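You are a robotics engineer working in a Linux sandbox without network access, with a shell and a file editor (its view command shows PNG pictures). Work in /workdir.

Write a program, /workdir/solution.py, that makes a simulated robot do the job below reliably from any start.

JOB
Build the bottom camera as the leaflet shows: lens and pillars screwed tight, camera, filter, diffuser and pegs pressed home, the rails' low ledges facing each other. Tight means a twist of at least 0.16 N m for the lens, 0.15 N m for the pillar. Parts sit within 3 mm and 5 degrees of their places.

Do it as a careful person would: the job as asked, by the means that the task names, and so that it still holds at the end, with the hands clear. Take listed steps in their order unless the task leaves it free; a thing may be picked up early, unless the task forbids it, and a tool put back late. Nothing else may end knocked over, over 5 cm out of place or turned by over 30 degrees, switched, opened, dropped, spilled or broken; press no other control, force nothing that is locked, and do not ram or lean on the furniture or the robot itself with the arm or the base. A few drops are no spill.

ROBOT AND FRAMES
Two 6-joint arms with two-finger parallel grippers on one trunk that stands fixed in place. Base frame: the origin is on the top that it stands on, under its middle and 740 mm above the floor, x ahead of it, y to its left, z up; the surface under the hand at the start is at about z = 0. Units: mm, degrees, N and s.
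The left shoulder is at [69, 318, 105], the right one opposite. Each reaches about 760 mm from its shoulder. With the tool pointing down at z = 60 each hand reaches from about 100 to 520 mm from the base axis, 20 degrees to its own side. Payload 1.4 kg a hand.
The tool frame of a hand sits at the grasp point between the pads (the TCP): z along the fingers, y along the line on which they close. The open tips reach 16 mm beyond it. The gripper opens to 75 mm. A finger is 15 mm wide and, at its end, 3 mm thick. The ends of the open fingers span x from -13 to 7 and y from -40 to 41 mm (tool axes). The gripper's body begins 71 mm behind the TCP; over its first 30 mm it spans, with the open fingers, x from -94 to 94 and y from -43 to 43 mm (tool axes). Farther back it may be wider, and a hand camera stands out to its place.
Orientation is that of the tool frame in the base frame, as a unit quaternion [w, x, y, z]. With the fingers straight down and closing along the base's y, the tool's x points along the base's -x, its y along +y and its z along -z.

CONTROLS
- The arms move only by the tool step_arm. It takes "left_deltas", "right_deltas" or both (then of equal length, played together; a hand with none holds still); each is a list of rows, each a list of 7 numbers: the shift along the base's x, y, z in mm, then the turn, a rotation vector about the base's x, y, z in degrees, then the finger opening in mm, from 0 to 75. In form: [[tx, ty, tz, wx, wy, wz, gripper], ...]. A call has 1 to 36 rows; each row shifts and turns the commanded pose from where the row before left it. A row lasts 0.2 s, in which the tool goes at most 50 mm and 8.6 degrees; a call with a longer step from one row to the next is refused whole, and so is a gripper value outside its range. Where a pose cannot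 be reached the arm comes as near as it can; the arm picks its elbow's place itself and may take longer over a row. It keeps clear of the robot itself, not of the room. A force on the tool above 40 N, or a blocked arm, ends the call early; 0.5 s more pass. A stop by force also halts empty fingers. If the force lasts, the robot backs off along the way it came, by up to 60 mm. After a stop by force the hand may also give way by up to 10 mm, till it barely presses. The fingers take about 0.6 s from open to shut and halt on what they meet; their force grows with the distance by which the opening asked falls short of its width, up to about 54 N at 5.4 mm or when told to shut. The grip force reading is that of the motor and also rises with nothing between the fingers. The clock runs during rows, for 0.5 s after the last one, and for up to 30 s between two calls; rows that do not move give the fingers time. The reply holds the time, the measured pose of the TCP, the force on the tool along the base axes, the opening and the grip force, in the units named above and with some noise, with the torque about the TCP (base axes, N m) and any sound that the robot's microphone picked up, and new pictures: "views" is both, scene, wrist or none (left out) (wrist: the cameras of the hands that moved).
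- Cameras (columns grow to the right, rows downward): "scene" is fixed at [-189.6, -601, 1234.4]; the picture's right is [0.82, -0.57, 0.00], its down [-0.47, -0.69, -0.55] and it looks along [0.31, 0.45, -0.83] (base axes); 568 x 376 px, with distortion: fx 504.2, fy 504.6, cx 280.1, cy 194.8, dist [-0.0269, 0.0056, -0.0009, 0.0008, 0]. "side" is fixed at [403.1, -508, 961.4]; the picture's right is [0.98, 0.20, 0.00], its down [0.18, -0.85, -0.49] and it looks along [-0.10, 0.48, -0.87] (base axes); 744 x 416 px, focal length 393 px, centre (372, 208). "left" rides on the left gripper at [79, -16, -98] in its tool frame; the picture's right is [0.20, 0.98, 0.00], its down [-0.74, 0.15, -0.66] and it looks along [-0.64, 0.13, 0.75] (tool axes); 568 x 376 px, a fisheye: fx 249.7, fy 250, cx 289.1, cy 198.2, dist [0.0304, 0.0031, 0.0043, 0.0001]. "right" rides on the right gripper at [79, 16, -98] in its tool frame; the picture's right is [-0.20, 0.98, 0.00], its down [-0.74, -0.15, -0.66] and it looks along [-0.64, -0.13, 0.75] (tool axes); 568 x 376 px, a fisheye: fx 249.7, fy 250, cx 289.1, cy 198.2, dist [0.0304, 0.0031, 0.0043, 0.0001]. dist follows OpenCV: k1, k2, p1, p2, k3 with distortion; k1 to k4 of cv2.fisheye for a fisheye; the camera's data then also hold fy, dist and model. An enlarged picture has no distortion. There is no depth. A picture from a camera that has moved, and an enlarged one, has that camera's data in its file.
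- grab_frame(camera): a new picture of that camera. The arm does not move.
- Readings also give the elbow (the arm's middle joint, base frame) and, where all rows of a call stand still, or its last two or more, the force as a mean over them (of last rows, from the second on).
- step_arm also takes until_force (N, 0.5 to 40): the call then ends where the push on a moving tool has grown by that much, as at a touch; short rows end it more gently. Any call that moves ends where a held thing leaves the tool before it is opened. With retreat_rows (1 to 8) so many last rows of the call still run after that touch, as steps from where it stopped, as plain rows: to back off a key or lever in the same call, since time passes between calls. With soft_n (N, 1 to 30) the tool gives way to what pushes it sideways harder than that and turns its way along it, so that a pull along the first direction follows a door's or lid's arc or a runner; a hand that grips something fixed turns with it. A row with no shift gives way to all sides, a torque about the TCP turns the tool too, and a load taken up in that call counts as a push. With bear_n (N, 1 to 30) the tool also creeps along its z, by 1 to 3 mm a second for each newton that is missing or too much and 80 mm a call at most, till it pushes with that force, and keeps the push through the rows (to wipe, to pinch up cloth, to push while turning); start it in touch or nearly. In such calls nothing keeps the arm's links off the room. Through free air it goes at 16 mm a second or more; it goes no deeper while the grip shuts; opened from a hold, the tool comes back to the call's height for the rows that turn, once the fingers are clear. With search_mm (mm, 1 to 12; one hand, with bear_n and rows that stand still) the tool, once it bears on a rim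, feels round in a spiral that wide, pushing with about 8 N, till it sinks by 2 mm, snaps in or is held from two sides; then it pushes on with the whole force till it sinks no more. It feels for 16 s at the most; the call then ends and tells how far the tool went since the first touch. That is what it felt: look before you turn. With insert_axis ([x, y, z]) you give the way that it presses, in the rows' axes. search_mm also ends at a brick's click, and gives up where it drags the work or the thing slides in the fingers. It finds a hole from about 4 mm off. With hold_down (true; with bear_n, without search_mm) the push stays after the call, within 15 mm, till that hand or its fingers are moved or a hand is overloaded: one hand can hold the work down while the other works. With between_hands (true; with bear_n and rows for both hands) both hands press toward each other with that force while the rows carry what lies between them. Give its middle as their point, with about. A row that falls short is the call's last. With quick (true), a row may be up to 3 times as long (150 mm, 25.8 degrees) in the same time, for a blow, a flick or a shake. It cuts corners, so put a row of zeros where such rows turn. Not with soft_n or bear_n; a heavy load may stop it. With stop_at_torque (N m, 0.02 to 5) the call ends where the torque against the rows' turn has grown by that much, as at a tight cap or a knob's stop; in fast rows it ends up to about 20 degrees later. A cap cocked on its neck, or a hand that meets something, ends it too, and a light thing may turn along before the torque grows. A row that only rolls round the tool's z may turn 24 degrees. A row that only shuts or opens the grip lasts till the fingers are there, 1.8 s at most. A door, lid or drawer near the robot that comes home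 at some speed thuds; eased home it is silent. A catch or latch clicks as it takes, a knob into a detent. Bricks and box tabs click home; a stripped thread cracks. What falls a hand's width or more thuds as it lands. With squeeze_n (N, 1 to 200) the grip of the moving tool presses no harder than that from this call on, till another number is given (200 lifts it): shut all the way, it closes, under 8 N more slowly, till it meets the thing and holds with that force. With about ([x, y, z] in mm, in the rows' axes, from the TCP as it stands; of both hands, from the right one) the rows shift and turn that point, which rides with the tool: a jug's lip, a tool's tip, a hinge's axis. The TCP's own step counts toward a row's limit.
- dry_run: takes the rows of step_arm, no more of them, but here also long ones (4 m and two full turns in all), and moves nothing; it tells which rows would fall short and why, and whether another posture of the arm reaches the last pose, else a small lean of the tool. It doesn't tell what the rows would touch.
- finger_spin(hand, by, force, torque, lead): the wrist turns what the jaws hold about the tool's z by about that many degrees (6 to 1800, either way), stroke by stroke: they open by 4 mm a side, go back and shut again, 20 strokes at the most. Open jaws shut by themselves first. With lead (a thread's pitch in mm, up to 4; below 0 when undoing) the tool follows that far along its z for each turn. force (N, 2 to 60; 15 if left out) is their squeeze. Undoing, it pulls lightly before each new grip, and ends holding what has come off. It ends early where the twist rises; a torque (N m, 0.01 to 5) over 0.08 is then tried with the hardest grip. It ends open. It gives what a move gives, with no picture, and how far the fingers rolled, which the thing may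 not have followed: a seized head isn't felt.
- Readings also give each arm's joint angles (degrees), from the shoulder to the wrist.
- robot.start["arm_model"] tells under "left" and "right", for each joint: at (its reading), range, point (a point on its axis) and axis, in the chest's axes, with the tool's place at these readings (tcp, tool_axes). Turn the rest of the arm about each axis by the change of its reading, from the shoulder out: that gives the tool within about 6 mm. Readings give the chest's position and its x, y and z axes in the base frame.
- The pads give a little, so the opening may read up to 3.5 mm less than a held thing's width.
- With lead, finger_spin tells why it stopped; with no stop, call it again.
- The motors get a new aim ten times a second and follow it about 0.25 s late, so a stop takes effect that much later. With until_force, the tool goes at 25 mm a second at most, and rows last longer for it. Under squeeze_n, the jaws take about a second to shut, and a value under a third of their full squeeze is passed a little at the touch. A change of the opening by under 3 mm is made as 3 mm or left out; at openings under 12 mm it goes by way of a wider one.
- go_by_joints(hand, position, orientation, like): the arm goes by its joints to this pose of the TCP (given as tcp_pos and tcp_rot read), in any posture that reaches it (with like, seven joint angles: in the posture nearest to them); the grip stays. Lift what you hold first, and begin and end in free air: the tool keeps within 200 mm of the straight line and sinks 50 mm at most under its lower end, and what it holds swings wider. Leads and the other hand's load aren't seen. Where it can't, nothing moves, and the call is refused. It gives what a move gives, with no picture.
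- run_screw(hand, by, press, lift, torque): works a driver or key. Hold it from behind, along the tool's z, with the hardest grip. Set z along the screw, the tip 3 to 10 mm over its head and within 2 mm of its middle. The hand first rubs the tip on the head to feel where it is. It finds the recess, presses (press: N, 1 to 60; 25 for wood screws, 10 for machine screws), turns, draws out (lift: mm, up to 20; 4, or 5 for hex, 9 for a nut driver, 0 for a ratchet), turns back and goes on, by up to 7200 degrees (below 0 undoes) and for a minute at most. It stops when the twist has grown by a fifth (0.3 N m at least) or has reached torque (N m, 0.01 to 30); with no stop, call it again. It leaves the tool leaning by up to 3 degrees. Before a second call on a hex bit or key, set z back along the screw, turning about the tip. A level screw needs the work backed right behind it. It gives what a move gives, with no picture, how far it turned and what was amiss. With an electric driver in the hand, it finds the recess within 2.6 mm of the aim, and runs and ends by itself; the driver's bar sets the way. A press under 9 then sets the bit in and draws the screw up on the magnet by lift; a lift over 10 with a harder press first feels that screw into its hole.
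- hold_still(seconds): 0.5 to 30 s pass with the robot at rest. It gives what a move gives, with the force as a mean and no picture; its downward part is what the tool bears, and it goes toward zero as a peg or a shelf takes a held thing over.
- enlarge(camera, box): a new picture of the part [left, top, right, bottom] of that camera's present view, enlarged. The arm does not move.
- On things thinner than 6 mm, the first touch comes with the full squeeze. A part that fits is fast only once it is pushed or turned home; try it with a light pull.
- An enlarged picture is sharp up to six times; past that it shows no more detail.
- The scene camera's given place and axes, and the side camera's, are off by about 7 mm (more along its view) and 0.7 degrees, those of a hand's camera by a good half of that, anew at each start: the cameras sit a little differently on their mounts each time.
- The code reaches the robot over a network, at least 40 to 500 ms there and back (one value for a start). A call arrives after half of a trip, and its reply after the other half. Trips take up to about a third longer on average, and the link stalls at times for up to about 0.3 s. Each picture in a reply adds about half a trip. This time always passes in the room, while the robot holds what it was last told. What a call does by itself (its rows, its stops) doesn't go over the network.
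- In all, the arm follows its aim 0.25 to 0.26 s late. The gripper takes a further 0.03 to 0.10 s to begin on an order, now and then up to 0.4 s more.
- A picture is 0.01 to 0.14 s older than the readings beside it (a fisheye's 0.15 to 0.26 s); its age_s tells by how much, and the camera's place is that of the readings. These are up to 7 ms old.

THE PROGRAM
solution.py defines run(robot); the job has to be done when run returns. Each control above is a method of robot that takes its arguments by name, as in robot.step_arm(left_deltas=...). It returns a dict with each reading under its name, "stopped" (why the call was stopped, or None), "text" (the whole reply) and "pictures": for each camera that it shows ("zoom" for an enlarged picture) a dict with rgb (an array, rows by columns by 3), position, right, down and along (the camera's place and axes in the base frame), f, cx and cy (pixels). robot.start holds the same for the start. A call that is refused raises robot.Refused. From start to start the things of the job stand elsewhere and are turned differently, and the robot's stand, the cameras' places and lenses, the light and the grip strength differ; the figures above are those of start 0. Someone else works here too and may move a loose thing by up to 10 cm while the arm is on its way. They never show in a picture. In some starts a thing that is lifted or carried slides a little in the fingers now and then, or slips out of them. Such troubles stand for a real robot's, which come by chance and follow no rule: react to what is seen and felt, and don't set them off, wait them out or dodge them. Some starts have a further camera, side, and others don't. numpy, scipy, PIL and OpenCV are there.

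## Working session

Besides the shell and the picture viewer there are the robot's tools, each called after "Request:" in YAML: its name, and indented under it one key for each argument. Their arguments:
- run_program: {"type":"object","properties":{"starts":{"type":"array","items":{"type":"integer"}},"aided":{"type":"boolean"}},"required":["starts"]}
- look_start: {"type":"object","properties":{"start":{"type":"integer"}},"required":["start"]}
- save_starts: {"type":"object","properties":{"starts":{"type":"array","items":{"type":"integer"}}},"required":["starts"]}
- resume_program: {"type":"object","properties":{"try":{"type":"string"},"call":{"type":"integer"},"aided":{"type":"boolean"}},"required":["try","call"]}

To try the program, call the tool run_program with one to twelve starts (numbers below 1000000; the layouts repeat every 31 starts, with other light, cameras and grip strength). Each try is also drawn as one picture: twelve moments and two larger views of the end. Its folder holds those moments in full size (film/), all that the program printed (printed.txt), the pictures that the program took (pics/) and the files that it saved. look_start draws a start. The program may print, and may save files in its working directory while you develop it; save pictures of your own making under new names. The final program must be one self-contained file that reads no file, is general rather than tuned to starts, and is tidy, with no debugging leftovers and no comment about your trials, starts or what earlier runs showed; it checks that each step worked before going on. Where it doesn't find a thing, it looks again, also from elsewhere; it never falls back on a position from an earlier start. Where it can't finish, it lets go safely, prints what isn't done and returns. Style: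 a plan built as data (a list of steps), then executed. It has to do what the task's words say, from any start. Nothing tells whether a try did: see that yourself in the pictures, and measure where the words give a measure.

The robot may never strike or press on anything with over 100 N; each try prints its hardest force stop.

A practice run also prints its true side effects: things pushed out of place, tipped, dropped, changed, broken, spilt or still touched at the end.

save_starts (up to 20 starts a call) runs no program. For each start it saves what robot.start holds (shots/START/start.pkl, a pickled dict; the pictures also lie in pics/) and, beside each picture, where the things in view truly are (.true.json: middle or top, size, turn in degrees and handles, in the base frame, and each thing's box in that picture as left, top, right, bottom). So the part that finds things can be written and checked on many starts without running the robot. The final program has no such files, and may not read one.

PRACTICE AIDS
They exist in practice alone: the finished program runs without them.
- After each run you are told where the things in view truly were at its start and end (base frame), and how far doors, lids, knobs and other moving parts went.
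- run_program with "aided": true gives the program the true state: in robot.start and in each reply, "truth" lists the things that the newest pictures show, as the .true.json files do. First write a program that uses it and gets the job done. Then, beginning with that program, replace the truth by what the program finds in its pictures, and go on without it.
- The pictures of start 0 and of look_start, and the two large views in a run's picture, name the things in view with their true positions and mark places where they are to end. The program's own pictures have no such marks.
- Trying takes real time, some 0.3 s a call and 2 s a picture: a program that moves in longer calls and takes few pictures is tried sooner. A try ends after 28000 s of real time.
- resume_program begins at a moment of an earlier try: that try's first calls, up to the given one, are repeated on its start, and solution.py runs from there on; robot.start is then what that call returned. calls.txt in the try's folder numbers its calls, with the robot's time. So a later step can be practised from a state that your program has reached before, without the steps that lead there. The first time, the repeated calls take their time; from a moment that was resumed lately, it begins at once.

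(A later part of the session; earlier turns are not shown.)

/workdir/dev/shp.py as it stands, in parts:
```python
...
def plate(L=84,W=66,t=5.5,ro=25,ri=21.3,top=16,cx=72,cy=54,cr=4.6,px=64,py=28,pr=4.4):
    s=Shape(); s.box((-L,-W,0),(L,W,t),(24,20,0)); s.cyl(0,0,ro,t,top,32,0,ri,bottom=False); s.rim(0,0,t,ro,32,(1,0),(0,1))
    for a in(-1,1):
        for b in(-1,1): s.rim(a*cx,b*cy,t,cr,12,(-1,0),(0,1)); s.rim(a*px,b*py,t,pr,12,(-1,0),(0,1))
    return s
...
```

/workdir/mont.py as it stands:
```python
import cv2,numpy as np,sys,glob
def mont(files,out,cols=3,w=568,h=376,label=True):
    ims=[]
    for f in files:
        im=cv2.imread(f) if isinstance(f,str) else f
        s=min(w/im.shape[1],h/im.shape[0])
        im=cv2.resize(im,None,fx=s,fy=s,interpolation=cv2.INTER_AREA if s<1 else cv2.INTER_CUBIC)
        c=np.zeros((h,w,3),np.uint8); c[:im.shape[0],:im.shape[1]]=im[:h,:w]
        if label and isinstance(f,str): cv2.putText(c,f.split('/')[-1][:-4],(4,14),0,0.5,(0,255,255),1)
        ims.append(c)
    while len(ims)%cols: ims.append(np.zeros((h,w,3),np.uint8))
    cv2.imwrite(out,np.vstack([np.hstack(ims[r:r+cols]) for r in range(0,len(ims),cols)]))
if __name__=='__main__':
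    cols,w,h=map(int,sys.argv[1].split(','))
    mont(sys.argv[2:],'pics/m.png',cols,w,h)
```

```bash
cd /workdir; grep -E "REL|ROUTE|STEP" runs/042_start22/log.txt | tail -16 | sed -E 's/ +/ /g' | cut -c1-150; echo; grep -E "REL (hover|down|END).*rail" runs/042_start{16,17,18,19,20,21,24,41}/log.txt | sed -E 's/ +/ /g; s/runs.042_start//; s/.log.txt//' | cut -c1-130; python - <<'E'
import re,subprocess
L=open('/workdir/runs/042_start22/log.txt').read().split('\n')
n=[l for l in L if 'REL' in l and 'rail' in l]
print(n[:3])
E
```

```text
[1157 3080] STEP 14 rail cpu 617 MB 114
[1157 3080] ROUTE rail [('right', 10, array([ 271., -99., 149., 0., -0., -114.]))] 4.4
[1175 3126] REL hover [-0.17 0.87 15.77 0.13 0.08 -0.05] rail [271, -99, 173] yaw -114 tilt 1 z [165, 181]
[1178 3132] REL down [-1.8 1.12 6.49 1.11 1.16 -0.51] rail [271, -98, 164] yaw -115 tilt 2 z [154, 175]
[1179 3138] REL hover [ 0.47 -0.09 14.83 -0.45 -0.62 -0.33] rail [269, -99, 172] yaw -114 tilt 0 z [164, 180]
[1182 3142] REL down [ 0.99 -0.41 8.65 1.03 -0.19 -0.17] rail [269, -100, 166] yaw -114 tilt 1 z [158, 175]
[1189 3157] REL hover [ 2.41 -0.33 14.62 0.03 -0.06 0.11] rail [269, -101, 172] yaw -114 tilt 0 z [164, 181]
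[1192 3163] REL down [ 3.61 -0.01 8.5 0.63 -0.48 -0.42] rail [268, -102, 166] yaw -114 tilt 1 z [158, 175]
[1201 3182] REL hover [-1.1 0.07 15.11 0.17 -0.06 0.03] rail [270, -98, 173] yaw -114 tilt 1 z [164, 182]
[1204 3188] REL down [-3.68 0.87 0.32 -0.07 0.17 -0.6 ] rail [271, -95, 158] yaw -114 tilt 0 z [150, 166]
[1207 3196] REL END [-2.58 -0.04 1.32 0.64 0.06 -0.26] rail [271, -96, 158] yaw -114 tilt 0 z [150, 166]
[1207 3196] STEP 15 rail cpu 642 MB 114
[1207 3196] ROUTE rail [('left', 14, array([464., -52., 0., 0., 0., -48.])), ('right', 3, array([220., -76., 149., -0., -0., 66.]))] 13.9
[1250 3303] REL hover [-0.17 -0.22 15. -0.07 -0. 0.18] rail [219, -76, 172] yaw 66 tilt 0 z [164, 180]
[1253 3308] REL down [-0.07 -0.19 1.28 -0.19 -0.72 0.23] rail [219, -76, 158] yaw 66 tilt 1 z [149, 167]
[1256 3315] REL END [-0.15 -0.25 0.55 -0.56 0.15 0.28] rail [219, -76, 157] yaw 66 tilt 0 z [149, 166]

16:[1031 2421] REL hover [-0.32 -0.56 14.9 -0.03 0.24 -0.05] rail [261, -143, 172] yaw -9 tilt 1 z [164, 180]
16:[1034 2426] REL down [ 0.15 -0.9 0.28 0.22 -0.07 0.16] rail [261, -143, 158] yaw -9 tilt 1 z [149, 166]
16:[1037 2432] REL END [ 0.08 -0.7 -0.02 -0.39 0.46 0.32] rail [262, -143, 157] yaw -9 tilt 0 z [149, 165]
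16:[1058 2473] REL hover [ 0.46 -0.88 15.35 -0.1 -0.22 0.02] rail [252, -198, 172] yaw 171 tilt 5 z [163, 181]
16:[1061 2477] REL down [ 0.71 0.62 1.25 0.01 0.05 -0.14] rail [252, -199, 158] yaw 171 tilt 5 z [149, 167]
16:[1064 2482] REL END [ 0.75 0.5 0.2 0.12 -0.45 -0.11] rail [252, -198, 157] yaw 171 tilt 0 z [149, 165]
17:[1515 3339] REL hover [-0.41 0.63 14.61 0.03 -0. 0.23] rail [216, -37, 172] yaw -55 tilt 0 z [163, 180]
17:[1518 3344] REL down [-0.77 0.14 0.08 -0.26 0.05 0.46] rail [215, -38, 157] yaw -55 tilt 0 z [149, 165]
17:[1521 3350] REL END [-0.29 -0.27 0.07 -0.34 -0.13 -0.13] rail [215, -38, 157] yaw -55 tilt 0 z [149, 165]
17:[1567 3449] REL hover [-0.57 -2.85 15.01 -0.02 -0.09 -0.25] rail [169, -71, 172] yaw 125 tilt 10 z [163, 181]
17:[1570 3454] REL down [-0.46 0.08 1.61 -0.32 -0.29 -0.1 ] rail [169, -72, 158] yaw 125 tilt 11 z [149, 168]
17:[1573 3460] REL END [-0.37 0.15 0.63 0.03 -0.58 0.05] rail [170, -71, 157] yaw 125 tilt 0 z [149, 165]
18:[1705 3850] REL hover [-0.13 0.15 13.49 -0.31 -0.24 -0.2 ] rail [351, 49, 171] yaw -90 tilt 1 z [162, 179]
18:[1708 3855] REL down [-1.64 -0.38 0.77 0.31 0.83 0.24] rail [351, 49, 158] yaw -90 tilt 2 z [149, 168]
18:[1711 3862] REL END [-0.49 0.12 -0. -0.42 0.02 -0.1 ] rail [351, 49, 157] yaw -90 tilt 0 z [149, 165]
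18:[1745 3930] REL hover [-1.29 0.75 14.25 0.17 -0.04 -0.07] rail [294, 48, 171] yaw 90 tilt 1 z [162, 180]
18:[1748 3935] REL down [-0.32 -0.96 1.15 -0.08 0.04 -0.08] rail [296, 49, 158] yaw 90 tilt 1 z [149, 167]
18:[1751 3942] REL END [ 0.27 -0.84 1.03 0.09 -0.24 -0.14] rail [296, 49, 157] yaw 90 tilt 0 z [149, 165]
19:[1385 3776] REL hover [-0.88 0.73 14.76 0.07 -0.05 0.28] rail [394, -11, 172] yaw -91 tilt 1 z [164, 181]
19:[1388 3783] REL down [-2.05 0.51 -1.61 0.59 0.39 0.17] rail [393, -11, 158] yaw -91 tilt 1 z [149, 166]
19:[1391 3791] REL END [-0.98 -0.08 -0.02 0.49 -0.17 -0.12] rail [393, -11, 157] yaw -91 tilt 0 z [149, 165]
19:[1443 3936] REL hover [ 0.63 -0.06 13.86 0.2 -0.11 0.3 ] rail [338, -11, 171] yaw 90 tilt 1 z [163, 179]
19:[1446 3942] REL down [ 2.23 0.1 -0.26 -0.21 -0.32 -0.04] rail [338, -10, 158] yaw 90 tilt 0 z [149, 166]
19:[1449 3949] REL END [ 0.99 -0.07 -0.18 -0.07 0.35 -0.01] rail [338, -10, 157] yaw 89 tilt 0 z [149, 165]
20:[1099 2678] REL hover [-0.16 0.75 14.35 0.23 -0.01 0.11] rail [315, -223, 171] yaw -95 tilt 4 z [162, 181]
20:[1102 2683] REL down [ 1.31 -0.46 1.51 0.58 -0.18 -0.07] rail [314, -224, 158] yaw -95 tilt 4 z [149, 168]
20:[1105 2688] REL END [ 1.25 -0.88 0.77 0.57 -0.75 0.13] rail [314, -224, 158] yaw -95 tilt 1 z [149, 166]
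20:[1129 2737] REL hover [-0.08 0.21 13.98 -0.34 0.09 0.05] rail [260, -217, 171] yaw 85 tilt 0 z [163, 179]
20:[1132 2741] REL down [-0.24 -0.8 0.78 -0.33 0.06 -0.12] rail [260, -218, 158] yaw 85 tilt 0 z [149, 166]
20:[1135 2747] REL END [-0.2 -0.98 0.37 -0.85 0.3 -0.07] rail [260, -218, 157] yaw 85 tilt 0 z [149, 165]
21:[1231 2908] REL hover [-0.34 -0.14 13.29 -0. 0.04 0.19] rail [287, -12, 171] yaw 87 tilt 1 z [162, 179]
21:[1234 2912] REL down [-0.35 0.34 0.14 0.22 -0.17 -0.01] rail [287, -13, 157] yaw 87 tilt 1 z [149, 166]
21:[1237 2918] REL END [-0.32 0.31 0.26 -0.89 -0.19 -0.12] rail [286, -13, 157] yaw 87 tilt 0 z [149, 165]
21:[1266 2973] REL hover [-0.45 0.86 15.15 0.08 0.07 -0.19] rail [344, -16, 173] yaw -94 tilt 1 z [165, 181]
21:[1269 2978] REL down [ 1.14 0.61 -0.5 -0.38 -0.36 -0.36] rail [343, -17, 157] yaw -94 tilt 0 z [149, 165]
21:[1272 2984] REL END [ 0.24 0.37 -0.32 0.05 0.34 -0.16] rail [343, -17, 157] yaw -94 tilt 0 z [149, 165]
24:[1310 3563] REL hover [-0.86 -0.21 14.79 -0.24 -0.09 0.19] rail [295, 113, 172] yaw 176 tilt 1 z [164, 180]
24:[1313 3569] REL down [ 0.38 -0.91 0.01 0.29 -0.29 0.16] rail [294, 114, 157] yaw 176 tilt 1 z [149, 166]
24:[1316 3576] REL END [ 0.06 -1.11 -0.03 0.05 -0.31 0.43] rail [294, 114, 157] yaw 176 tilt 1 z [149, 166]
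24:[1336 3631] REL hover [ 0.42 -0.23 14.85 -0.21 0.12 0.13] rail [298, 168, 172] yaw -4 tilt 1 z [163, 180]
24:[1339 3637] REL down [-0.65 0.2 0.51 0.11 0.01 0.2 ] rail [297, 169, 158] yaw -4 tilt 1 z [149, 166]
24:[1342 3644] REL END [-0.7 0.59 0.01 0.54 0.21 0.44] rail [297, 169, 157] yaw -3 tilt 0 z [149, 166]
41:[1242 3033] REL hover [ 0.96 0.93 14.96 0.06 -0.09 0.02] rail [351, -265, 172] yaw -87 tilt 4 z [163, 181]
41:[1245 3038] REL down [ 1.11 -0.7 0.9 0.28 -0.63 -0.29] rail [350, -265, 158] yaw -87 tilt 5 z [149, 166]
41:[1248 3045] REL END [ 0.96 -0.92 0.55 0.53 -0.52 -0.49] rail [350, -265, 157] yaw -87 tilt 0 z [149, 165]
41:[1298 3159] REL hover [-0.81 -2.33 14.72 0.06 0.09 0.04] rail [294, -268, 171] yaw 93 tilt 11 z [162, 181]
41:[1301 3164] REL down [ 0.18 0.62 2.12 -0.49 -0.6 -0.22] rail [293, -267, 159] yaw 93 tilt 11 z [149, 168]
41:[1304 3170] REL END [ 0.24 0.65 0.94 -0.67 -0.98 -0.2 ] rail [295, -267, 157] yaw 93 tilt 1 z [149, 165]
['[1175 3126]    REL hover [-0.17  0.87 15.77  0.13  0.08 -0.05] rail [271, -99, 173] yaw -114 tilt 1 z [165, 181]', '[1178 3132]    REL down [-1.8   1.12  6.49  1.11  1.16 -0.51] rail [271, -98, 164] yaw -115 tilt 2 z [154, 175]', '[1179 3138]    REL hover [ 0.47 -0.09 14.83 -0.45 -0.62 -0.33] rail [269, -99, 172] yaw -114 tilt 0 z [164, 180]']
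```

```bash
cd /workdir; ls runs/042_start22/pics | grep png | awk -F_ '$1>=1170' | tr '\n' ' '; python mont.py 3,480,480 runs/042_start22/ov/1175.jpg runs/042_start22/ov/1182.jpg runs/042_start22/ov/1204.jpg runs/042_start22/ov/1207.jpg runs/042_start22/ov/1250.jpg runs/042_start22/ov/1256.jpg; grep -E "REL.*peg|PUSH|EASED|snap" runs/042_start22/log.txt | tail -42 | sed -E 's/ +/ /g' | cut -c1-130
```

```text
1171_zoom.png 1173_zoom.png 1176_zoom.png 1178_zoom.png 1179_zoom.png 1181_zoom.png 1183_zoom.png 1185_zoom.png 1188_zoom.png 1196_zoom.png 1199_zoom.png 1201_zoom.png 1203_zoom.png 1205_zoom.png 1208_zoom.png 1210_zoom.png 1211_zoom.png 1213_zoom.png 1215_zoom.png 1217_zoom.png 1220_zoom.png 1227_zoom.png 1231_zoom.png 1233_zoom.png 1236_zoom.png 1239_zoom.png 1241_zoom.png 1242_zoom.png 1244_zoom.png 1246_zoom.png 1249_zoom.png 1253_zoom.png 1256_zoom.png 1258_zoom.png 1260_zoom.png 1263_zoom.png 1266_zoom.png 1268_zoom.png 1270_zoom.png 1272_zoom.png 1275_zoom.png 1278_zoom.png 1282_zoom.png 1284_zoom.png 1286_zoom.png 1288_zoom.png 1290_zoom.png 1293_zoom.png 1295_zoom.png 1297_zoom.png 1301_zoom.png 1308_zoom.png 1310_zoom.png 1312_zoom.png 1315_zoom.png 1317_zoom.png 1318_zoom.png 1320_zoom.png 1322_zoom.png 1325_zoom.png 1328_zoom.png [1042 2814] REL down [-0.61 -1.49 7.21 -0.44 -0.29 -0.08] peg [189, -134, 133] yaw -129 tilt 1 z [99, 166]
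[1049 2831] REL hover [-0.74 -0.37 13.55 -0.14 -0.14 -0.04] peg [190, -134, 139] yaw -129 tilt 1 z [105, 172]
[1052 2838] REL down [-0.99 -0.84 6.44 -0.29 -0.1 -0.42] peg [190, -134, 133] yaw -129 tilt 0 z [99, 166]
[1053 2842] PUSH 10 [-1.1 -1. 12.4] [ 190.98 -134.12 143.56] 1
[1054 2844] PUSH 16 [-0.5 -2.2 14.2] [ 191.03 -132.89 142.81] 1
[1055 2847] PUSH 22 [-0.9 3.1 13.5] [ 190.25 -131.97 141.83] 1
[1056 2849] PUSH 27 [-0.6 1. 18.6] [ 190.13 -131.71 140.57] 1
[1057 2851] PUSH 31 [-0.5 -2.2 26.2] [ 189.56 -130.23 134.74] 1
[1058 2853] PUSH 34 [ 0.5 2.1 23.1] [ 189.53 -130.27 133.98] 1
[1059 2858] EASED [ 0.6 -2.3 10.9] [ 191.45 -133.11 143.89] 1
[1066 2873] REL hover [-2.14 0.48 15.51 0.02 -0.44 -0.13] peg [190, -133, 141] yaw -129 tilt 0 z [107, 174]
[1069 2879] REL down [-2.71 -0.91 6.9 -0.24 -0.32 0.07] peg [189, -133, 133] yaw -129 tilt 0 z [99, 166]
[1070 2883] PUSH 10 [ 0.4 -4.1 8.9] [ 189.34 -133.05 144.09] 1
[1071 2886] PUSH 16 [-0.9 -0.4 13.2] [ 189. -131.62 142.55] 1
[1072 2888] PUSH 22 [-1. 2.9 16.8] [ 188.91 -131.25 141.12] 1
[1073 2890] PUSH 27 [ 0. -1.4 23.3] [ 187.66 -129.63 138.86] 1
[1074 2892] PUSH 31 [ 0. 2. 22.2] [ 187.74 -129.88 135.2 ] 1
[1075 2894] PUSH 34 [-0.4 0.8 24. ] [ 188.07 -129.45 133.82] 1
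[1076 2899] EASED [-0.3 -3.4 12.4] [ 189.73 -132.32 143.46] 1
[1085 2918] REL hover [ 1.94 -0.57 14.18 -0.1 -0.02 0.07] peg [193, -136, 139] yaw -129 tilt 0 z [106, 173]
[1088 2925] REL down [ 2.02 0.25 5.52 -0.19 -0.35 -0.21] peg [193, -135, 131] yaw -129 tilt 0 z [98, 165]
[1089 2929] PUSH 10 [-0.1 -0.2 11.5] [ 194.16 -135.06 139.92] 1
[1090 2931] PUSH 16 [ 0.5 -0.3 9.2] [ 193.88 -133.43 139.46] 1
[1091 2933] TEXT step_arm heard: snap
[1091 2933] PUSH 22 [-0.5 1.2 12.9] [ 193.65 -133.47 134.27] 0
[1092 2936] EASED [ 0.6 -2.4 8.6] [ 194.79 -134.46 136.08] 0
[1096 2943] REL END [ 0.1 0.19 0.06 -0.18 -0.28 75. ] peg [193, -135, 125] yaw -129 tilt 0 z [91, 158]
[1115 2989] REL hover [-0.5 -0.68 13.69 -0.06 -0.21 0.07] peg [244, -18, 138] yaw 171 tilt 1 z [104, 171]
[1118 2996] REL down [-0.8 -0.07 6.23 -0.11 -0.14 0.14] peg [244, -17, 131] yaw 172 tilt 1 z [97, 164]
[1119 3001] PUSH 10 [ 0.9 -0.6 10.7] [245.87 -16.24 141.55] 1
[1120 3003] PUSH 16 [-0.2 -1.1 9.2] [245.19 -15.65 141.51] 1
[1121 3005] TEXT step_arm heard: snap
[1121 3005] PUSH 22 [ 0.7 -2.5 14.7] [244.96 -15.04 136.94] 0
[1122 3007] EASED [ 1.4 -2.5 11.7] [245.63 -16.42 137.74] 0
[1126 3013] REL END [-0.54 -0.36 0.92 0.39 -1.01 30. ] peg [244, -17, 125] yaw 172 tilt 1 z [91, 159]
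[1147 3059] REL hover [ 0.16 0.53 15.34 0.03 -0.22 0. ] peg [244, -17, 125] yaw 172 tilt 1 z [91, 159]
[1150 3066] REL down [ 0.6 0.39 5.76 -0.01 -1.01 -0.07] peg [245, -17, 125] yaw 172 tilt 1 z [91, 159]
[1151 3070] PUSH 10 [-1. 0.7 8.9] [295.63 -37.77 141.06] 1
[1152 3072] TEXT step_arm heard: snap
[1152 3072] PUSH 16 [ 1.4 -1.7 11.7] [295.26 -37.31 136.28] 0
[1153 3074] EASED [ 2.5 -2.9 9.8] [295.8 -37.59 136.82] 0
[1157 3080] REL END [-0.3 0.35 -0.88 0.23 -0.86 60. ] peg [245, -17, 125] yaw 172 tilt 1 z [91, 159]
```

View /workdir/pics/m.png

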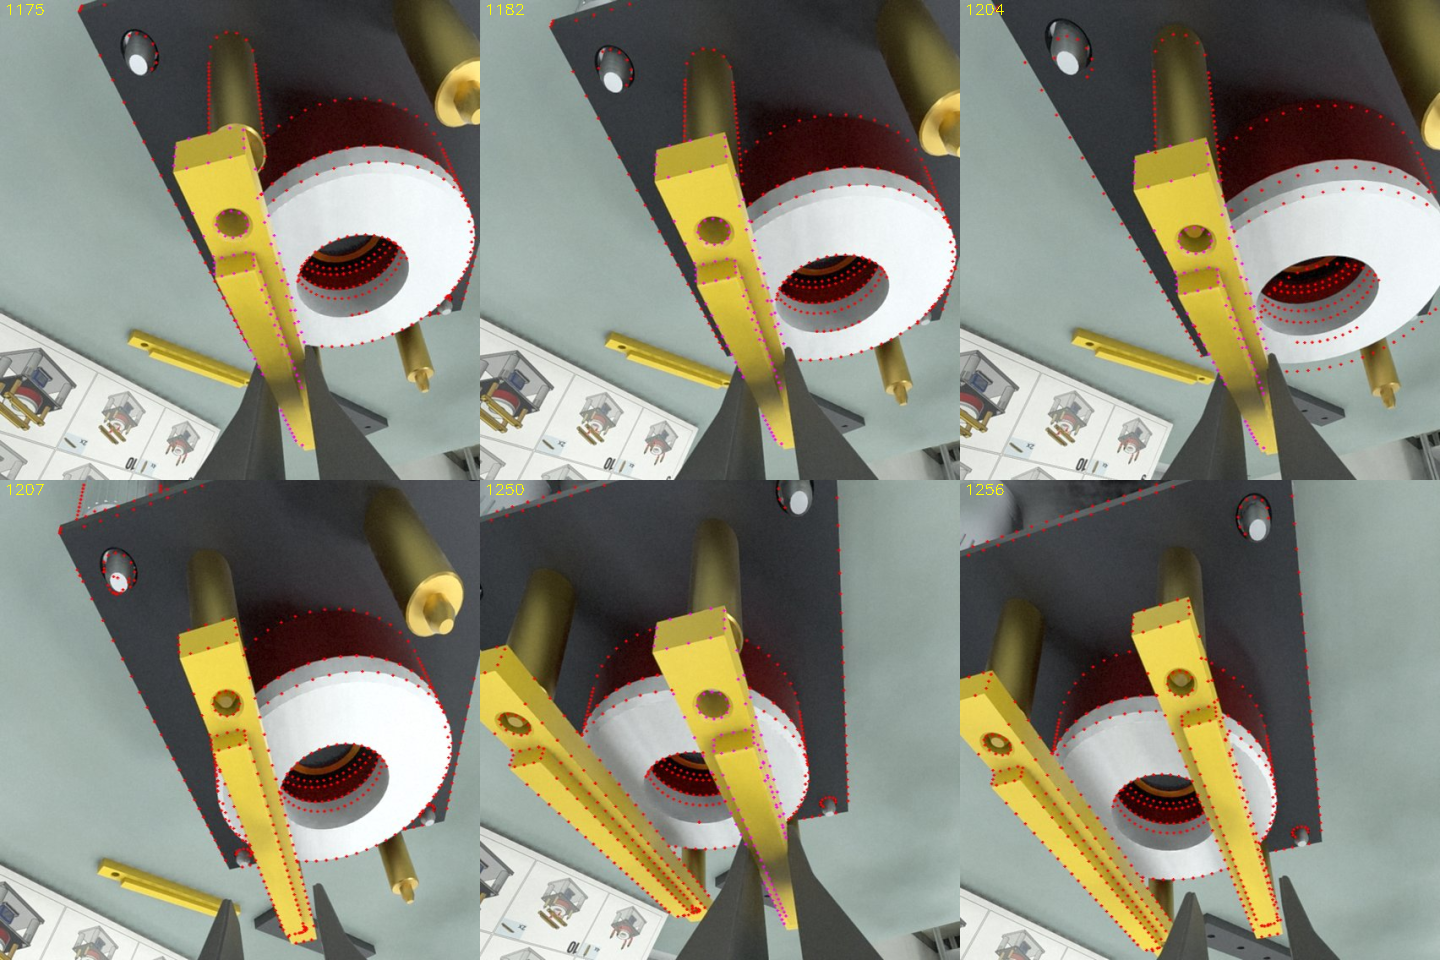

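```bash
cd /workdir; cat > dev/t40.py <<'E'
import re,glob,numpy as np
np.set_printoptions(precision=1,suppress=True,linewidth=200)
def nums(s): return np.array([float(x) for x in re.findall(r'-?\d+\.?\d*',s)])
for d in sorted(glob.glob('/workdir/runs/04[02]_*')+glob.glob('/workdir/runs/039_*')):
    L=open(d+'/log.txt').read().split('\n'); T={int(l.split()[0]):l for l in open(d+'/texts.txt') if l[0].isdigit()}
    inpeg=False
    for l in L:
        if 'STEP' in l: inpeg='peg' in l
        if not inpeg: continue
        n=int(l[1:].split()[0]) if l.startswith('[') else 0
        if 'ROUTE' in l: side=re.findall("'(left|right)', (\d+)",l)[-1]
        if 'REL hover' in l: hov=nums(l.split('hover')[1].split(']')[0])
        if 'REL down' in l: dn=nums(l.split('down')[1].split(']')[0]); P=[]; tr0=l.split('] peg')[-1]
        if 'PUSH' in l: v=nums(l.split('PUSH')[1]); P.append(v)
        if 'REL END' in l and P:
            e=nums(l.split('END')[1].split(']')[0]); foot=np.array([69,318 if side[0]=='left' else -318]); r=P[0][4:6]-foot; R=np.linalg.norm(r); r/=R; t=np.array([-r[1],r[0]])
            dr=[np.array([(p[4:6]-P[0][4:6])@r,(p[4:6]-P[0][4:6])@t]) for p in P[1:]]
            tr=nums(l.split('] peg')[-1]); ok=np.linalg.norm(tr[:2]-P[0][4:6])<9
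            print(d[-7:],side,int(R),'down',dn[[0,1,3,4]],'F',int(P[-1][0]),'drift',*dr[-2:],'end',e[[0,1,3,4]],'tilt',int(tr[4]) if ok else '?')
E
python dev/t40.py 2>/dev/null | cut -c1-170
```

```text
_start0 ('left', '3') 379 down [ 0.7  0.8 -0.1 -0.8] F 22 drift [-0.5  0.3] [-1.1 -1. ] end [ 0.4  0.4  0.3 -0.5] tilt 2
_start0 ('left', '3') 338 down [ 0.1  0.1  0.  -0.6] F 22 drift [-1.3  0.2] [-1.4  1. ] end [ 0.6 -0.  -0.4 -1. ] tilt ?
_start0 ('left', '3') 259 down [-0.9 -0.1 -0.2  0.3] F 16 drift [-0.2  0.5] end [-0.6 -0.4 -0.3 -0.8] tilt 1
_start0 ('left', '3') 310 down [ 0.4  0.4  0.1 -0.8] F 22 drift [-1.3 -0.4] [-1.  -0.1] end [-0.1  0.5  0.3 -0.8] tilt 3
start10 ('right', '5') 276 down [-0.2 -0.4 -0.4 -0. ] F 22 drift [-1.7  0.4] [-1.9  0. ] end [ 0.3  0.3 -0.2 -0.2] tilt ?
start10 ('right', '5') 219 down [-0.4  0.   0.  -0.5] F 22 drift [-1.1  0.8] [-1.5 -0.8] end [ 0.1  0.2  0.1 -0.6] tilt ?
start10 ('right', '1') 243 down [ 0.1 -0.1  0.   0.2] F 27 drift [-0.3 -0.1] [-0.3  1.7] end [ 0.1 -0.1 -0.5  0.1] tilt ?
start10 ('right', '3') 292 down [ 0.5  0.8  0.  -1.2] F 22 drift [-1.3  0.3] [-1.6 -1.5] end [-0.   0.5  0.9 -0.5] tilt 2
start12 ('left', '3') 382 down [ 0.2 -0.3  0.   0.2] F 22 drift [-0.5  1.7] [-1.1  1. ] end [ 0.5 -0.4 -0.3  0.1] tilt ?
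start12 ('left', '3') 430 down [ 0.2 -0.1 -0.   0.3] F 22 drift [-0.8 -0.6] [-1.  -0.7] end [ 0.2 -0.3 -0.   0.3] tilt ?
start12 ('left', '3') 387 down [ 1.   0.1 -0.1  0.7] F 16 drift [-0.2  0. ] end [-0.3 -0.4 -0.3  0.5] tilt ?
start12 ('left', '3') 333 down [-0.1 -0.2 -0.1  0.6] F 16 drift [0.2 2.1] end [0.1 0.2 0.4 1.1] tilt ?
start15 ('left', '3') 376 down [ 0.9  0.1 -0.  -0.5] F 22 drift [-1.  -0.7] [-1.4  1.6] end [ 0.3  0.4  0.2 -0.1] tilt ?
start15 ('left', '3') 338 down [ 0.7  0.1  0.5 -0.1] F 22 drift [-1.1 -0.8] [-1.4 -0.5] end [ 0.4  0.4  0.2 -0.2] tilt ?
start15 ('left', '3') 250 down [-0.8 -0.2  0.  -0. ] F 22 drift [-1.1  0.3] [-1.9  0.2] end [-0.5 -0.4 -0.2  0.1] tilt ?
start15 ('left', '3') 299 down [ 0.2  0.3 -0.   0.9] F 22 drift [-1.3  0.4] [-2.1  0.3] end [-0.3 -0.1 -0.8  1.2] tilt ?
start37 ('right', '3') 314 down [-0.1 -0.1 -0.1 -0.1] F 22 drift [-1.1  0.2] [-1.5 -0. ] end [0.2 0.1 0.1 0.1] tilt 1
start37 ('right', '5') 258 down [-1.2  0.1 -0.2  1. ] F 10 drift end [ 0.7 -0.8 -1.2  0.2] tilt 0
start37 ('right', '3') 312 down [ 0.4  0.   0.  -0.1] F 22 drift [-0.6  0.5] [-1.5 -1.7] end [-0.   0.4  0.   0.8] tilt ?
start37 ('right', '3') 360 down [ 0.3 -0.2  0.1  0.6] F 22 drift [-1.1  0.3] [-1.5 -1.6] end [ 0.1  0.  -0.8  0.6] tilt 0
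_start4 ('right', '1') 312 down [ 0.5  0.1 -0.1 -0.7] F 22 drift [0.2 0.6] [0.8 0.6] end [-0.1  0.3 -0.3 -0.7] tilt 1
_start4 ('right', '1') 256 down [-0.1 -0.  -0.  -0.4] F 22 drift [-0.2 -0.4] [-0.3 -1.1] end [ 0.1  0.1 -0.1 -0.3] tilt ?
_start4 ('right', '1') 291 down [ 0.2  0.3 -0.2 -0.7] F 22 drift [-0.1 -0. ] [ 0.2 -0.2] end [-0.1  0.3 -0.  -0.8] tilt 1
_start6 ('right', '3') 311 down [ 0.6 -0.2 -0.3  0.1] F 16 drift [-0.3 -0.2] end [ 0.   0.4 -0.3 -0.1] tilt 1
_start6 ('right', '3') 256 down [-0.4  0.  -0.4 -0.1] F 16 drift [-0.2 -0.1] end [ 0.6 -0.4  0.2 -1.1] tilt 1
_start6 ('right', '3') 314 down [ 0.8 -0.   0.1 -0.4] F 16 drift [-0.6 -0.9] end [-0.2 -0.1  0.4 -0.9] tilt ?
_start6 ('right', '5') 361 down [1.2 0.1 0.2 0.3] F 16 drift [-2.1  0.3] end [ 0.3  0.7 -0.1  0.1] tilt 1
start16 ('right', '5') 302 down [ 1.9 -0.8  0.2 -0.6] F 22 drift [-1.1 -0.3] [-1.4 -0.2] end [ 0.5  0.2  0.6 -0.2] tilt 2
start16 ('right', '5') 269 down [ 0.8 -0.4 -0.2 -0.7] F 22 drift [-1.5  1.2] [-1.5  0.9] end [ 0.5  0.3  0.3 -0.7] tilt 1
start16 ('right', '3') 176 down [-0.2 -0.2 -0.2  0. ] F 16 drift [-1.1  0.2] end [-0.3 -0.1 -0.1 -0.5] tilt 1
start16 ('right', '3') 226 down [ 0.3 -0.1 -0.1 -0.1] F 16 drift [-0.6 -0.1] end [ 0.1  0.2 -0.   0.1] tilt ?
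start17 ('left', '3') 442 down [ 0.4 -0.  -0.   0.2] F 22 drift [-1.6 -0.8] [-1.8 -0.8] end [ 0.6 -0.2 -0.2  0.1] tilt ?
start17 ('left', '3') 457 down [ 1.2  0.1 -0.1 -0.4] F 22 drift [-1.1 -0.3] [-1.4 -0.6] end [ 0.4 -0.1  0.1 -0.4] tilt 1
start17 ('left', '3') 338 down [ 0.5  0.2 -0.1 -0.8] F 22 drift [-1.  -0.2] [-1.6 -0.2] end [ 0.2  0.2 -0.3 -0.7] tilt 1
start17 ('left', '3') 318 down [ 0.2  0.2 -0.2 -0.4] F 27 drift [-1.4  0.1] [-2.1 -0.1] end [ 0.1 -0.1 -0.4 -0.3] tilt 1
start18 ('left', '3') 436 down [ 2.   0.2 -0.   0.1] F 27 drift [-0.9 -0.5] [-1.4 -1. ] end [ 0.   0.5 -0.4  0.1] tilt 1
start18 ('left', '3') 401 down [ 1.4 -0.2  0.1 -0.3] F 22 drift [-0.7  0.2] [-0.4  0.3] end [ 0.5  0.6 -0.2 -0. ] tilt 1
start18 ('left', '1') 306 down [ 0.2 -0.1  0.1  0.4] F 27 drift [-0.1  0.3] [-0.3 -0.3] end [ 0.1 -0.2 -0.1  0. ] tilt ?
start18 ('left', '1') 348 down [ 0.9  0.4  0.2 -0.8] F 27 drift [-0.2 -0.6] [-0.1 -0.5] end [-0.1  0.3  0.3 -0.4] tilt 1
start19 ('left', '5') 503 down [-0.2  0.  -0.  -0.5] F 22 drift [-1.5 -0. ] [-1.5 -0.6] end [-0.1 -0.3 -0.2 -0.1] tilt 1
start19 ('left', '5') 471 down [ 0.8 -0.3 -0.1 -0.8] F 16 drift [-0.8 -0.7] end [ 0.1 -0.1  0.4 -0.9] tilt 0
start19 ('left', '3') 372 down [-0.1  0.2 -0.1 -0.1] F 22 drift [-1.2 -0.1] [-2.   1.1] end [-0.7 -0.3  0.2 -1.2] tilt 1
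start19 ('left', '3') 412 down [ 0.3  0.1 -0.  -0.7] F 22 drift [ 0.1 -0.3] [-1.3 -0.6] end [-0.5  0.4  0.2 -0. ] tilt ?
start20 ('right', '1') 243 down [ 1.  -0.4 -0.3 -1. ] F 22 drift [-0.2 -0.1] [-0.2  0.7] end [ 0.2  0.4  0.1 -0.4] tilt ?
start20 ('right', '3') 188 down [-0.6  0.1  0.1 -0.1] F 16 drift [-0.2 -0.5] end [ 0.2 -0.4  0.3 -0.8] tilt 2
start20 ('left', '5') 500 down [-0.3 -0.2 -0.2 -0.6] F 22 drift [-1.5 -4. ] [-2.4 -1.9] end [-0.3 -0.3 -0.2 -0.3] tilt ?
start20 ('right', '1') 300 down [ 1.4 -0.2 -0.2 -1.3] F 16 drift [ 1.  -0.5] end [-0.1 -0.1  1.  -0.7] tilt 2
start21 ('left', '3') 340 down [ 0.2  0.2  0.1 -0.5] F 22 drift [-1.4 -0.2] [-1.4 -0.3] end [ 0.3 -0.1 -0.4 -0.9] tilt ?
start21 ('left', '3') 379 down [-0.1 -0.   0.2 -0.5] F 22 drift [-0.8 -0.1] [-1.4 -0.1] end [-0.1 -0.5 -0.  -0.2] tilt 1
start21 ('left', '5') 473 down [ 0.1 -0.3 -0.2 -0.6] F 22 drift [-2.1 -0.4] [-1.9 -1.2] end [-0.4  0.2 -0.  -0.1] tilt 1
start21 ('left', '3') 445 down [ 1.7 -1.  -0.1 -0.4] F 22 drift [-0.5 -0.2] [-1.6 -0.8] end [-0.3 -0.2 -0.2  0.1] tilt 1
start22 ('left', '5') 504 down [ 1.5  0.8 -0.3 -0.7] F 22 drift [-1.7 -0.1] [-1.5 -0.1] end [-0.1  0.9 -0.4 -0.1] tilt 2
start22 ('left', '5') 470 down [ 2.   0.2 -0.2 -0.3] F 22 drift [-1.6  0.2] [-1.7 -0.1] end [ 0.1  0.2 -0.2 -0.3] tilt 0
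start22 ('left', '3') 378 down [-0.8 -0.1 -0.1 -0.1] F 22 drift [-0.8 -0.3] [-1.5 -0.2] end [-0.5 -0.4  0.4 -1. ] tilt 1
start22 ('left', '3') 421 down [ 0.6  0.4 -0.  -1. ] F 16 drift [-0.6 -0.1] end [-0.3  0.3  0.2 -0.9] tilt ?
start24 ('left', '3') 255 down [ 0.8 -0.1  0.3 -0.1] F 22 drift [-0.2 -1.1] [-1.4 -1.2] end [-0.3  0.4  0.1  0.2] tilt ?
start24 ('left', '3') 218 down [-0.2 -0.4 -0.1 -0.6] F 27 drift [-1.4  0.1] [-2.1  0.2] end [0.1 0.1 0.4 0.1] tilt 0
start24 ('left', '15') 321 down [ 1.4 -0.   0.2 -2. ] F 22 drift [-1.2 -0.5] [-1.4  2.2] end [-0.3 -0.2  1.5 -0.3] tilt ?
start24 ('left', '1') 355 down [ 1.7  0.1  0.5 -1.3] F 22 drift [-0.3  0.1] [-0.5  0. ] end [-0.1 -0.2  0.9 -0.5] tilt 2
start41 ('right', '5') 279 down [ 0.2 -0.3 -0.3 -0.3] F 16 drift [-0.7 -0.6] end [ 0.2  0.5 -0.1 -0.2] tilt 1
start41 ('right', '5') 222 down [ 1.4 -1.1 -0.3 -0.7] F 22 drift [-1.4  0.6] [-2.2  0.5] end [ 0.2  0.6  0.1 -0.3] tilt ?
start41 ('right', '1') 243 down [-0.3  0.1 -0.3 -0.8] F 27 drift [-0.5  0.1] [-0.2 -1.2] end [-0.   0.1 -0.1 -0.9] tilt ?
start41 ('right', '3') 294 down [ 1.7  0.1 -0.1 -0.2] F 22 drift [-1.1  0. ] [-1.8 -1.8] end [-0.2  0.5  0.1  0. ] tilt 0
```

```bash
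cd /workdir; cat > dev/t41.py <<'E'
import re,glob,numpy as np
np.set_printoptions(precision=2,suppress=True,linewidth=200)
def nums(s): return np.array([float(x) for x in re.findall(r'-?\d+\.?\d*',s)])
out=[]
for d in sorted(glob.glob('/workdir/runs/04[02]_*')+glob.glob('/workdir/runs/039_*')):
    L=open(d+'/log.txt').read().split('\n')
    inpeg=False; plate=None
    for l in L:
        if 'STEP' in l: inpeg='peg' in l
        if 'REL END' in l and '] plate' in l: plate=nums(l.split('] plate')[-1])
        if 'REL END' in l and '] ring light' in l: light=nums(l.split('] ring light')[-1])
        if 'REL END' in l and '] diffuser' in l: dif=nums(l.split('] diffuser')[-1])
        if not inpeg or plate is None: continue
        if 'ROUTE' in l: side=re.findall("'(left|right)', (\d+)",l)[-1]
        if 'REL hover' in l: hov=nums(l.split('] peg')[-1])
        if 'REL down' in l: dn=nums(l.split('] peg')[-1]); P=[]
        if 'PUSH' in l: v=nums(l.split('PUSH')[1]); P.append(v)
        if 'REL END' in l and P:
            foot=np.array([69,318 if side[0]=='left' else -318]); r=P[0][4:6]-foot; R=np.linalg.norm(r); r/=R; t=np.array([-r[1],r[0]])
            tr=nums(l.split('] peg')[-1])
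            if np.linalg.norm(tr[:2]-P[0][4:6])>14 or tr[2]<100 or dn[2]<127: continue
            a=np.radians(plate[3]); M=np.array([[np.cos(a),-np.sin(a)],[np.sin(a),np.cos(a)]]); c=(plate[:2]*2+light[:2]+dif[:2])/4
            n=min((c+M@(64*i,28*j) for i in(1,-1) for j in (1,-1)),key=lambda q:np.linalg.norm(q-tr[:2]))
            o=[[(x[:2]-n)@r,(x[:2]-n)@t] for x in (hov,dn,tr)]
            out.append([int(side[1]),*np.ravel(o),dn[4],tr[4]]); print(d[-7:],side,np.array(out[-1][1:]))
out=np.array(out); print(len(out),out.mean(0),out.std(0))
for g in (1,3,5): print(g,(out[:,0]==g).sum(),out[out[:,0]==g].mean(0))
E
python dev/t41.py 2>/dev/null | cut -c1-170 | tail -42
```

```text
start15 ('left', '3') [-1.7  -1.33 -0.87 -0.78 -0.87 -0.78  2.    1.  ]
start15 ('left', '3') [ 1.38 -0.34 -0.85 -0.15  0.07  0.22  2.    1.  ]
start15 ('left', '3') [-0.08 -0.41  0.89 -0.14  0.89 -0.14  0.    1.  ]
start37 ('right', '3') [-0.79  0.17 -0.79  0.17 -0.79  0.17  2.    1.  ]
start37 ('right', '5') [ 0.07 -0.19  0.01  0.8   0.01  0.8   1.    0.  ]
start37 ('right', '3') [-1.93  0.73 -0.97  0.47 -0.    0.2   1.    0.  ]
_start4 ('right', '1') [-0.16  1.38 -1.01  0.25 -0.02  0.39  2.    1.  ]
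_start4 ('right', '1') [-1.11 -0.05 -1.11 -0.05 -0.8   0.9   2.    1.  ]
_start6 ('right', '3') [-0.01 -0.61 -0.01 -0.61 -0.1   0.38  1.    1.  ]
_start6 ('right', '3') [ 0.43  1.04 -0.51 -0.01 -0.51 -0.01  1.    1.  ]
_start6 ('right', '5') [ 0.49 -0.15 -0.48  0.11 -0.48  0.11  1.    1.  ]
start16 ('right', '5') [-0.71  0.9  -0.71  0.9  -0.71  0.9   2.    2.  ]
start16 ('right', '5') [-0.44 -0.17 -0.44 -0.17 -0.44 -0.17  1.    1.  ]
start16 ('right', '3') [0.54 0.37 0.54 0.37 0.54 0.37 0.   1.  ]
start17 ('left', '3') [-0.83 -1.08 -0.83 -1.08 -0.83 -1.08  2.    1.  ]
start17 ('left', '3') [-1.76 -0.55 -1.76 -0.55 -1.58  0.43  1.    1.  ]
start17 ('left', '3') [-0.39  0.43 -1.67 -0.18 -0.39  0.43  1.    1.  ]
start18 ('left', '3') [-0.81 -0.95 -0.16 -0.19 -0.16 -0.19  2.    1.  ]
start18 ('left', '3') [-0.14 -0.21 -0.14 -0.21  0.42  0.62  1.    1.  ]
start18 ('left', '1') [-1.6   0.08 -1.6   0.08 -1.01 -0.73  2.    1.  ]
start19 ('left', '5') [ 1.41 -0.68 -0.13  0.59 -0.13  0.59  1.    1.  ]
start19 ('left', '5') [0.62 0.02 0.62 0.02 0.62 0.02 1.   0.  ]
start19 ('left', '3') [-1.7  -0.94 -0.99 -0.24 -0.99 -0.24  1.    1.  ]
start20 ('right', '3') [-1.27 -0.92 -1.04  0.06 -1.04  0.06  2.    2.  ]
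start20 ('left', '5') [0.96 0.48 0.04 0.87 0.04 0.87 0.   0.  ]
start20 ('right', '1') [-1.26 -0.14 -1.26 -0.14 -1.26 -0.14  2.    2.  ]
start21 ('left', '3') [-0.26 -0.18 -0.26 -0.18 -0.26 -0.18  2.    1.  ]
start21 ('left', '5') [-0.54 -2.79 -0.81 -1.4  -0.81 -1.4   2.    1.  ]
start21 ('left', '3') [-1.16 -0.15 -1.16 -0.15 -0.28 -0.63  1.    1.  ]
start22 ('left', '5') [-3.68 -0.29 -1.46 -0.04 -1.46 -0.04  3.    2.  ]
start22 ('left', '5') [ 0.57  0.48 -0.39  0.74 -0.39  0.74  0.    0.  ]
start22 ('left', '3') [-0.78 -0.1  -1.66  0.37 -1.66  0.37  1.    1.  ]
start24 ('left', '3') [ 0.01 -0.18  0.01 -0.18  0.67 -0.94  1.    0.  ]
start24 ('left', '15') [-1.06  0.35 -1.06  0.35 -1.06  0.35  2.    2.  ]
start24 ('left', '1') [-0.87  1.4  -0.87  1.4  -0.29  0.59  2.    2.  ]
start41 ('right', '5') [-0.97 -1.61 -0.03 -0.56 -0.03 -0.56  1.    1.  ]
start41 ('right', '5') [-1.17  0.28 -0.17  0.36 -0.17  0.36  2.    1.  ]
start41 ('right', '3') [-0.1   0.71 -0.48 -0.21 -0.48 -0.21  1.    0.  ]
47 [ 3.64 -0.63 -0.21 -0.78 -0.02 -0.5   0.02  1.6   1.06] [2.07 0.98 0.8  0.7  0.53 0.63 0.55 0.87 0.7 ]
1 5 [ 1.   -1.    0.53 -1.17  0.31 -0.68  0.2   2.    1.4 ]
3 27 [ 3.   -0.65 -0.26 -0.83 -0.18 -0.49 -0.08  1.56  1.  ]
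5 14 [ 5.   -0.42 -0.43 -0.55  0.13 -0.4   0.14  1.5   1.  ]
```

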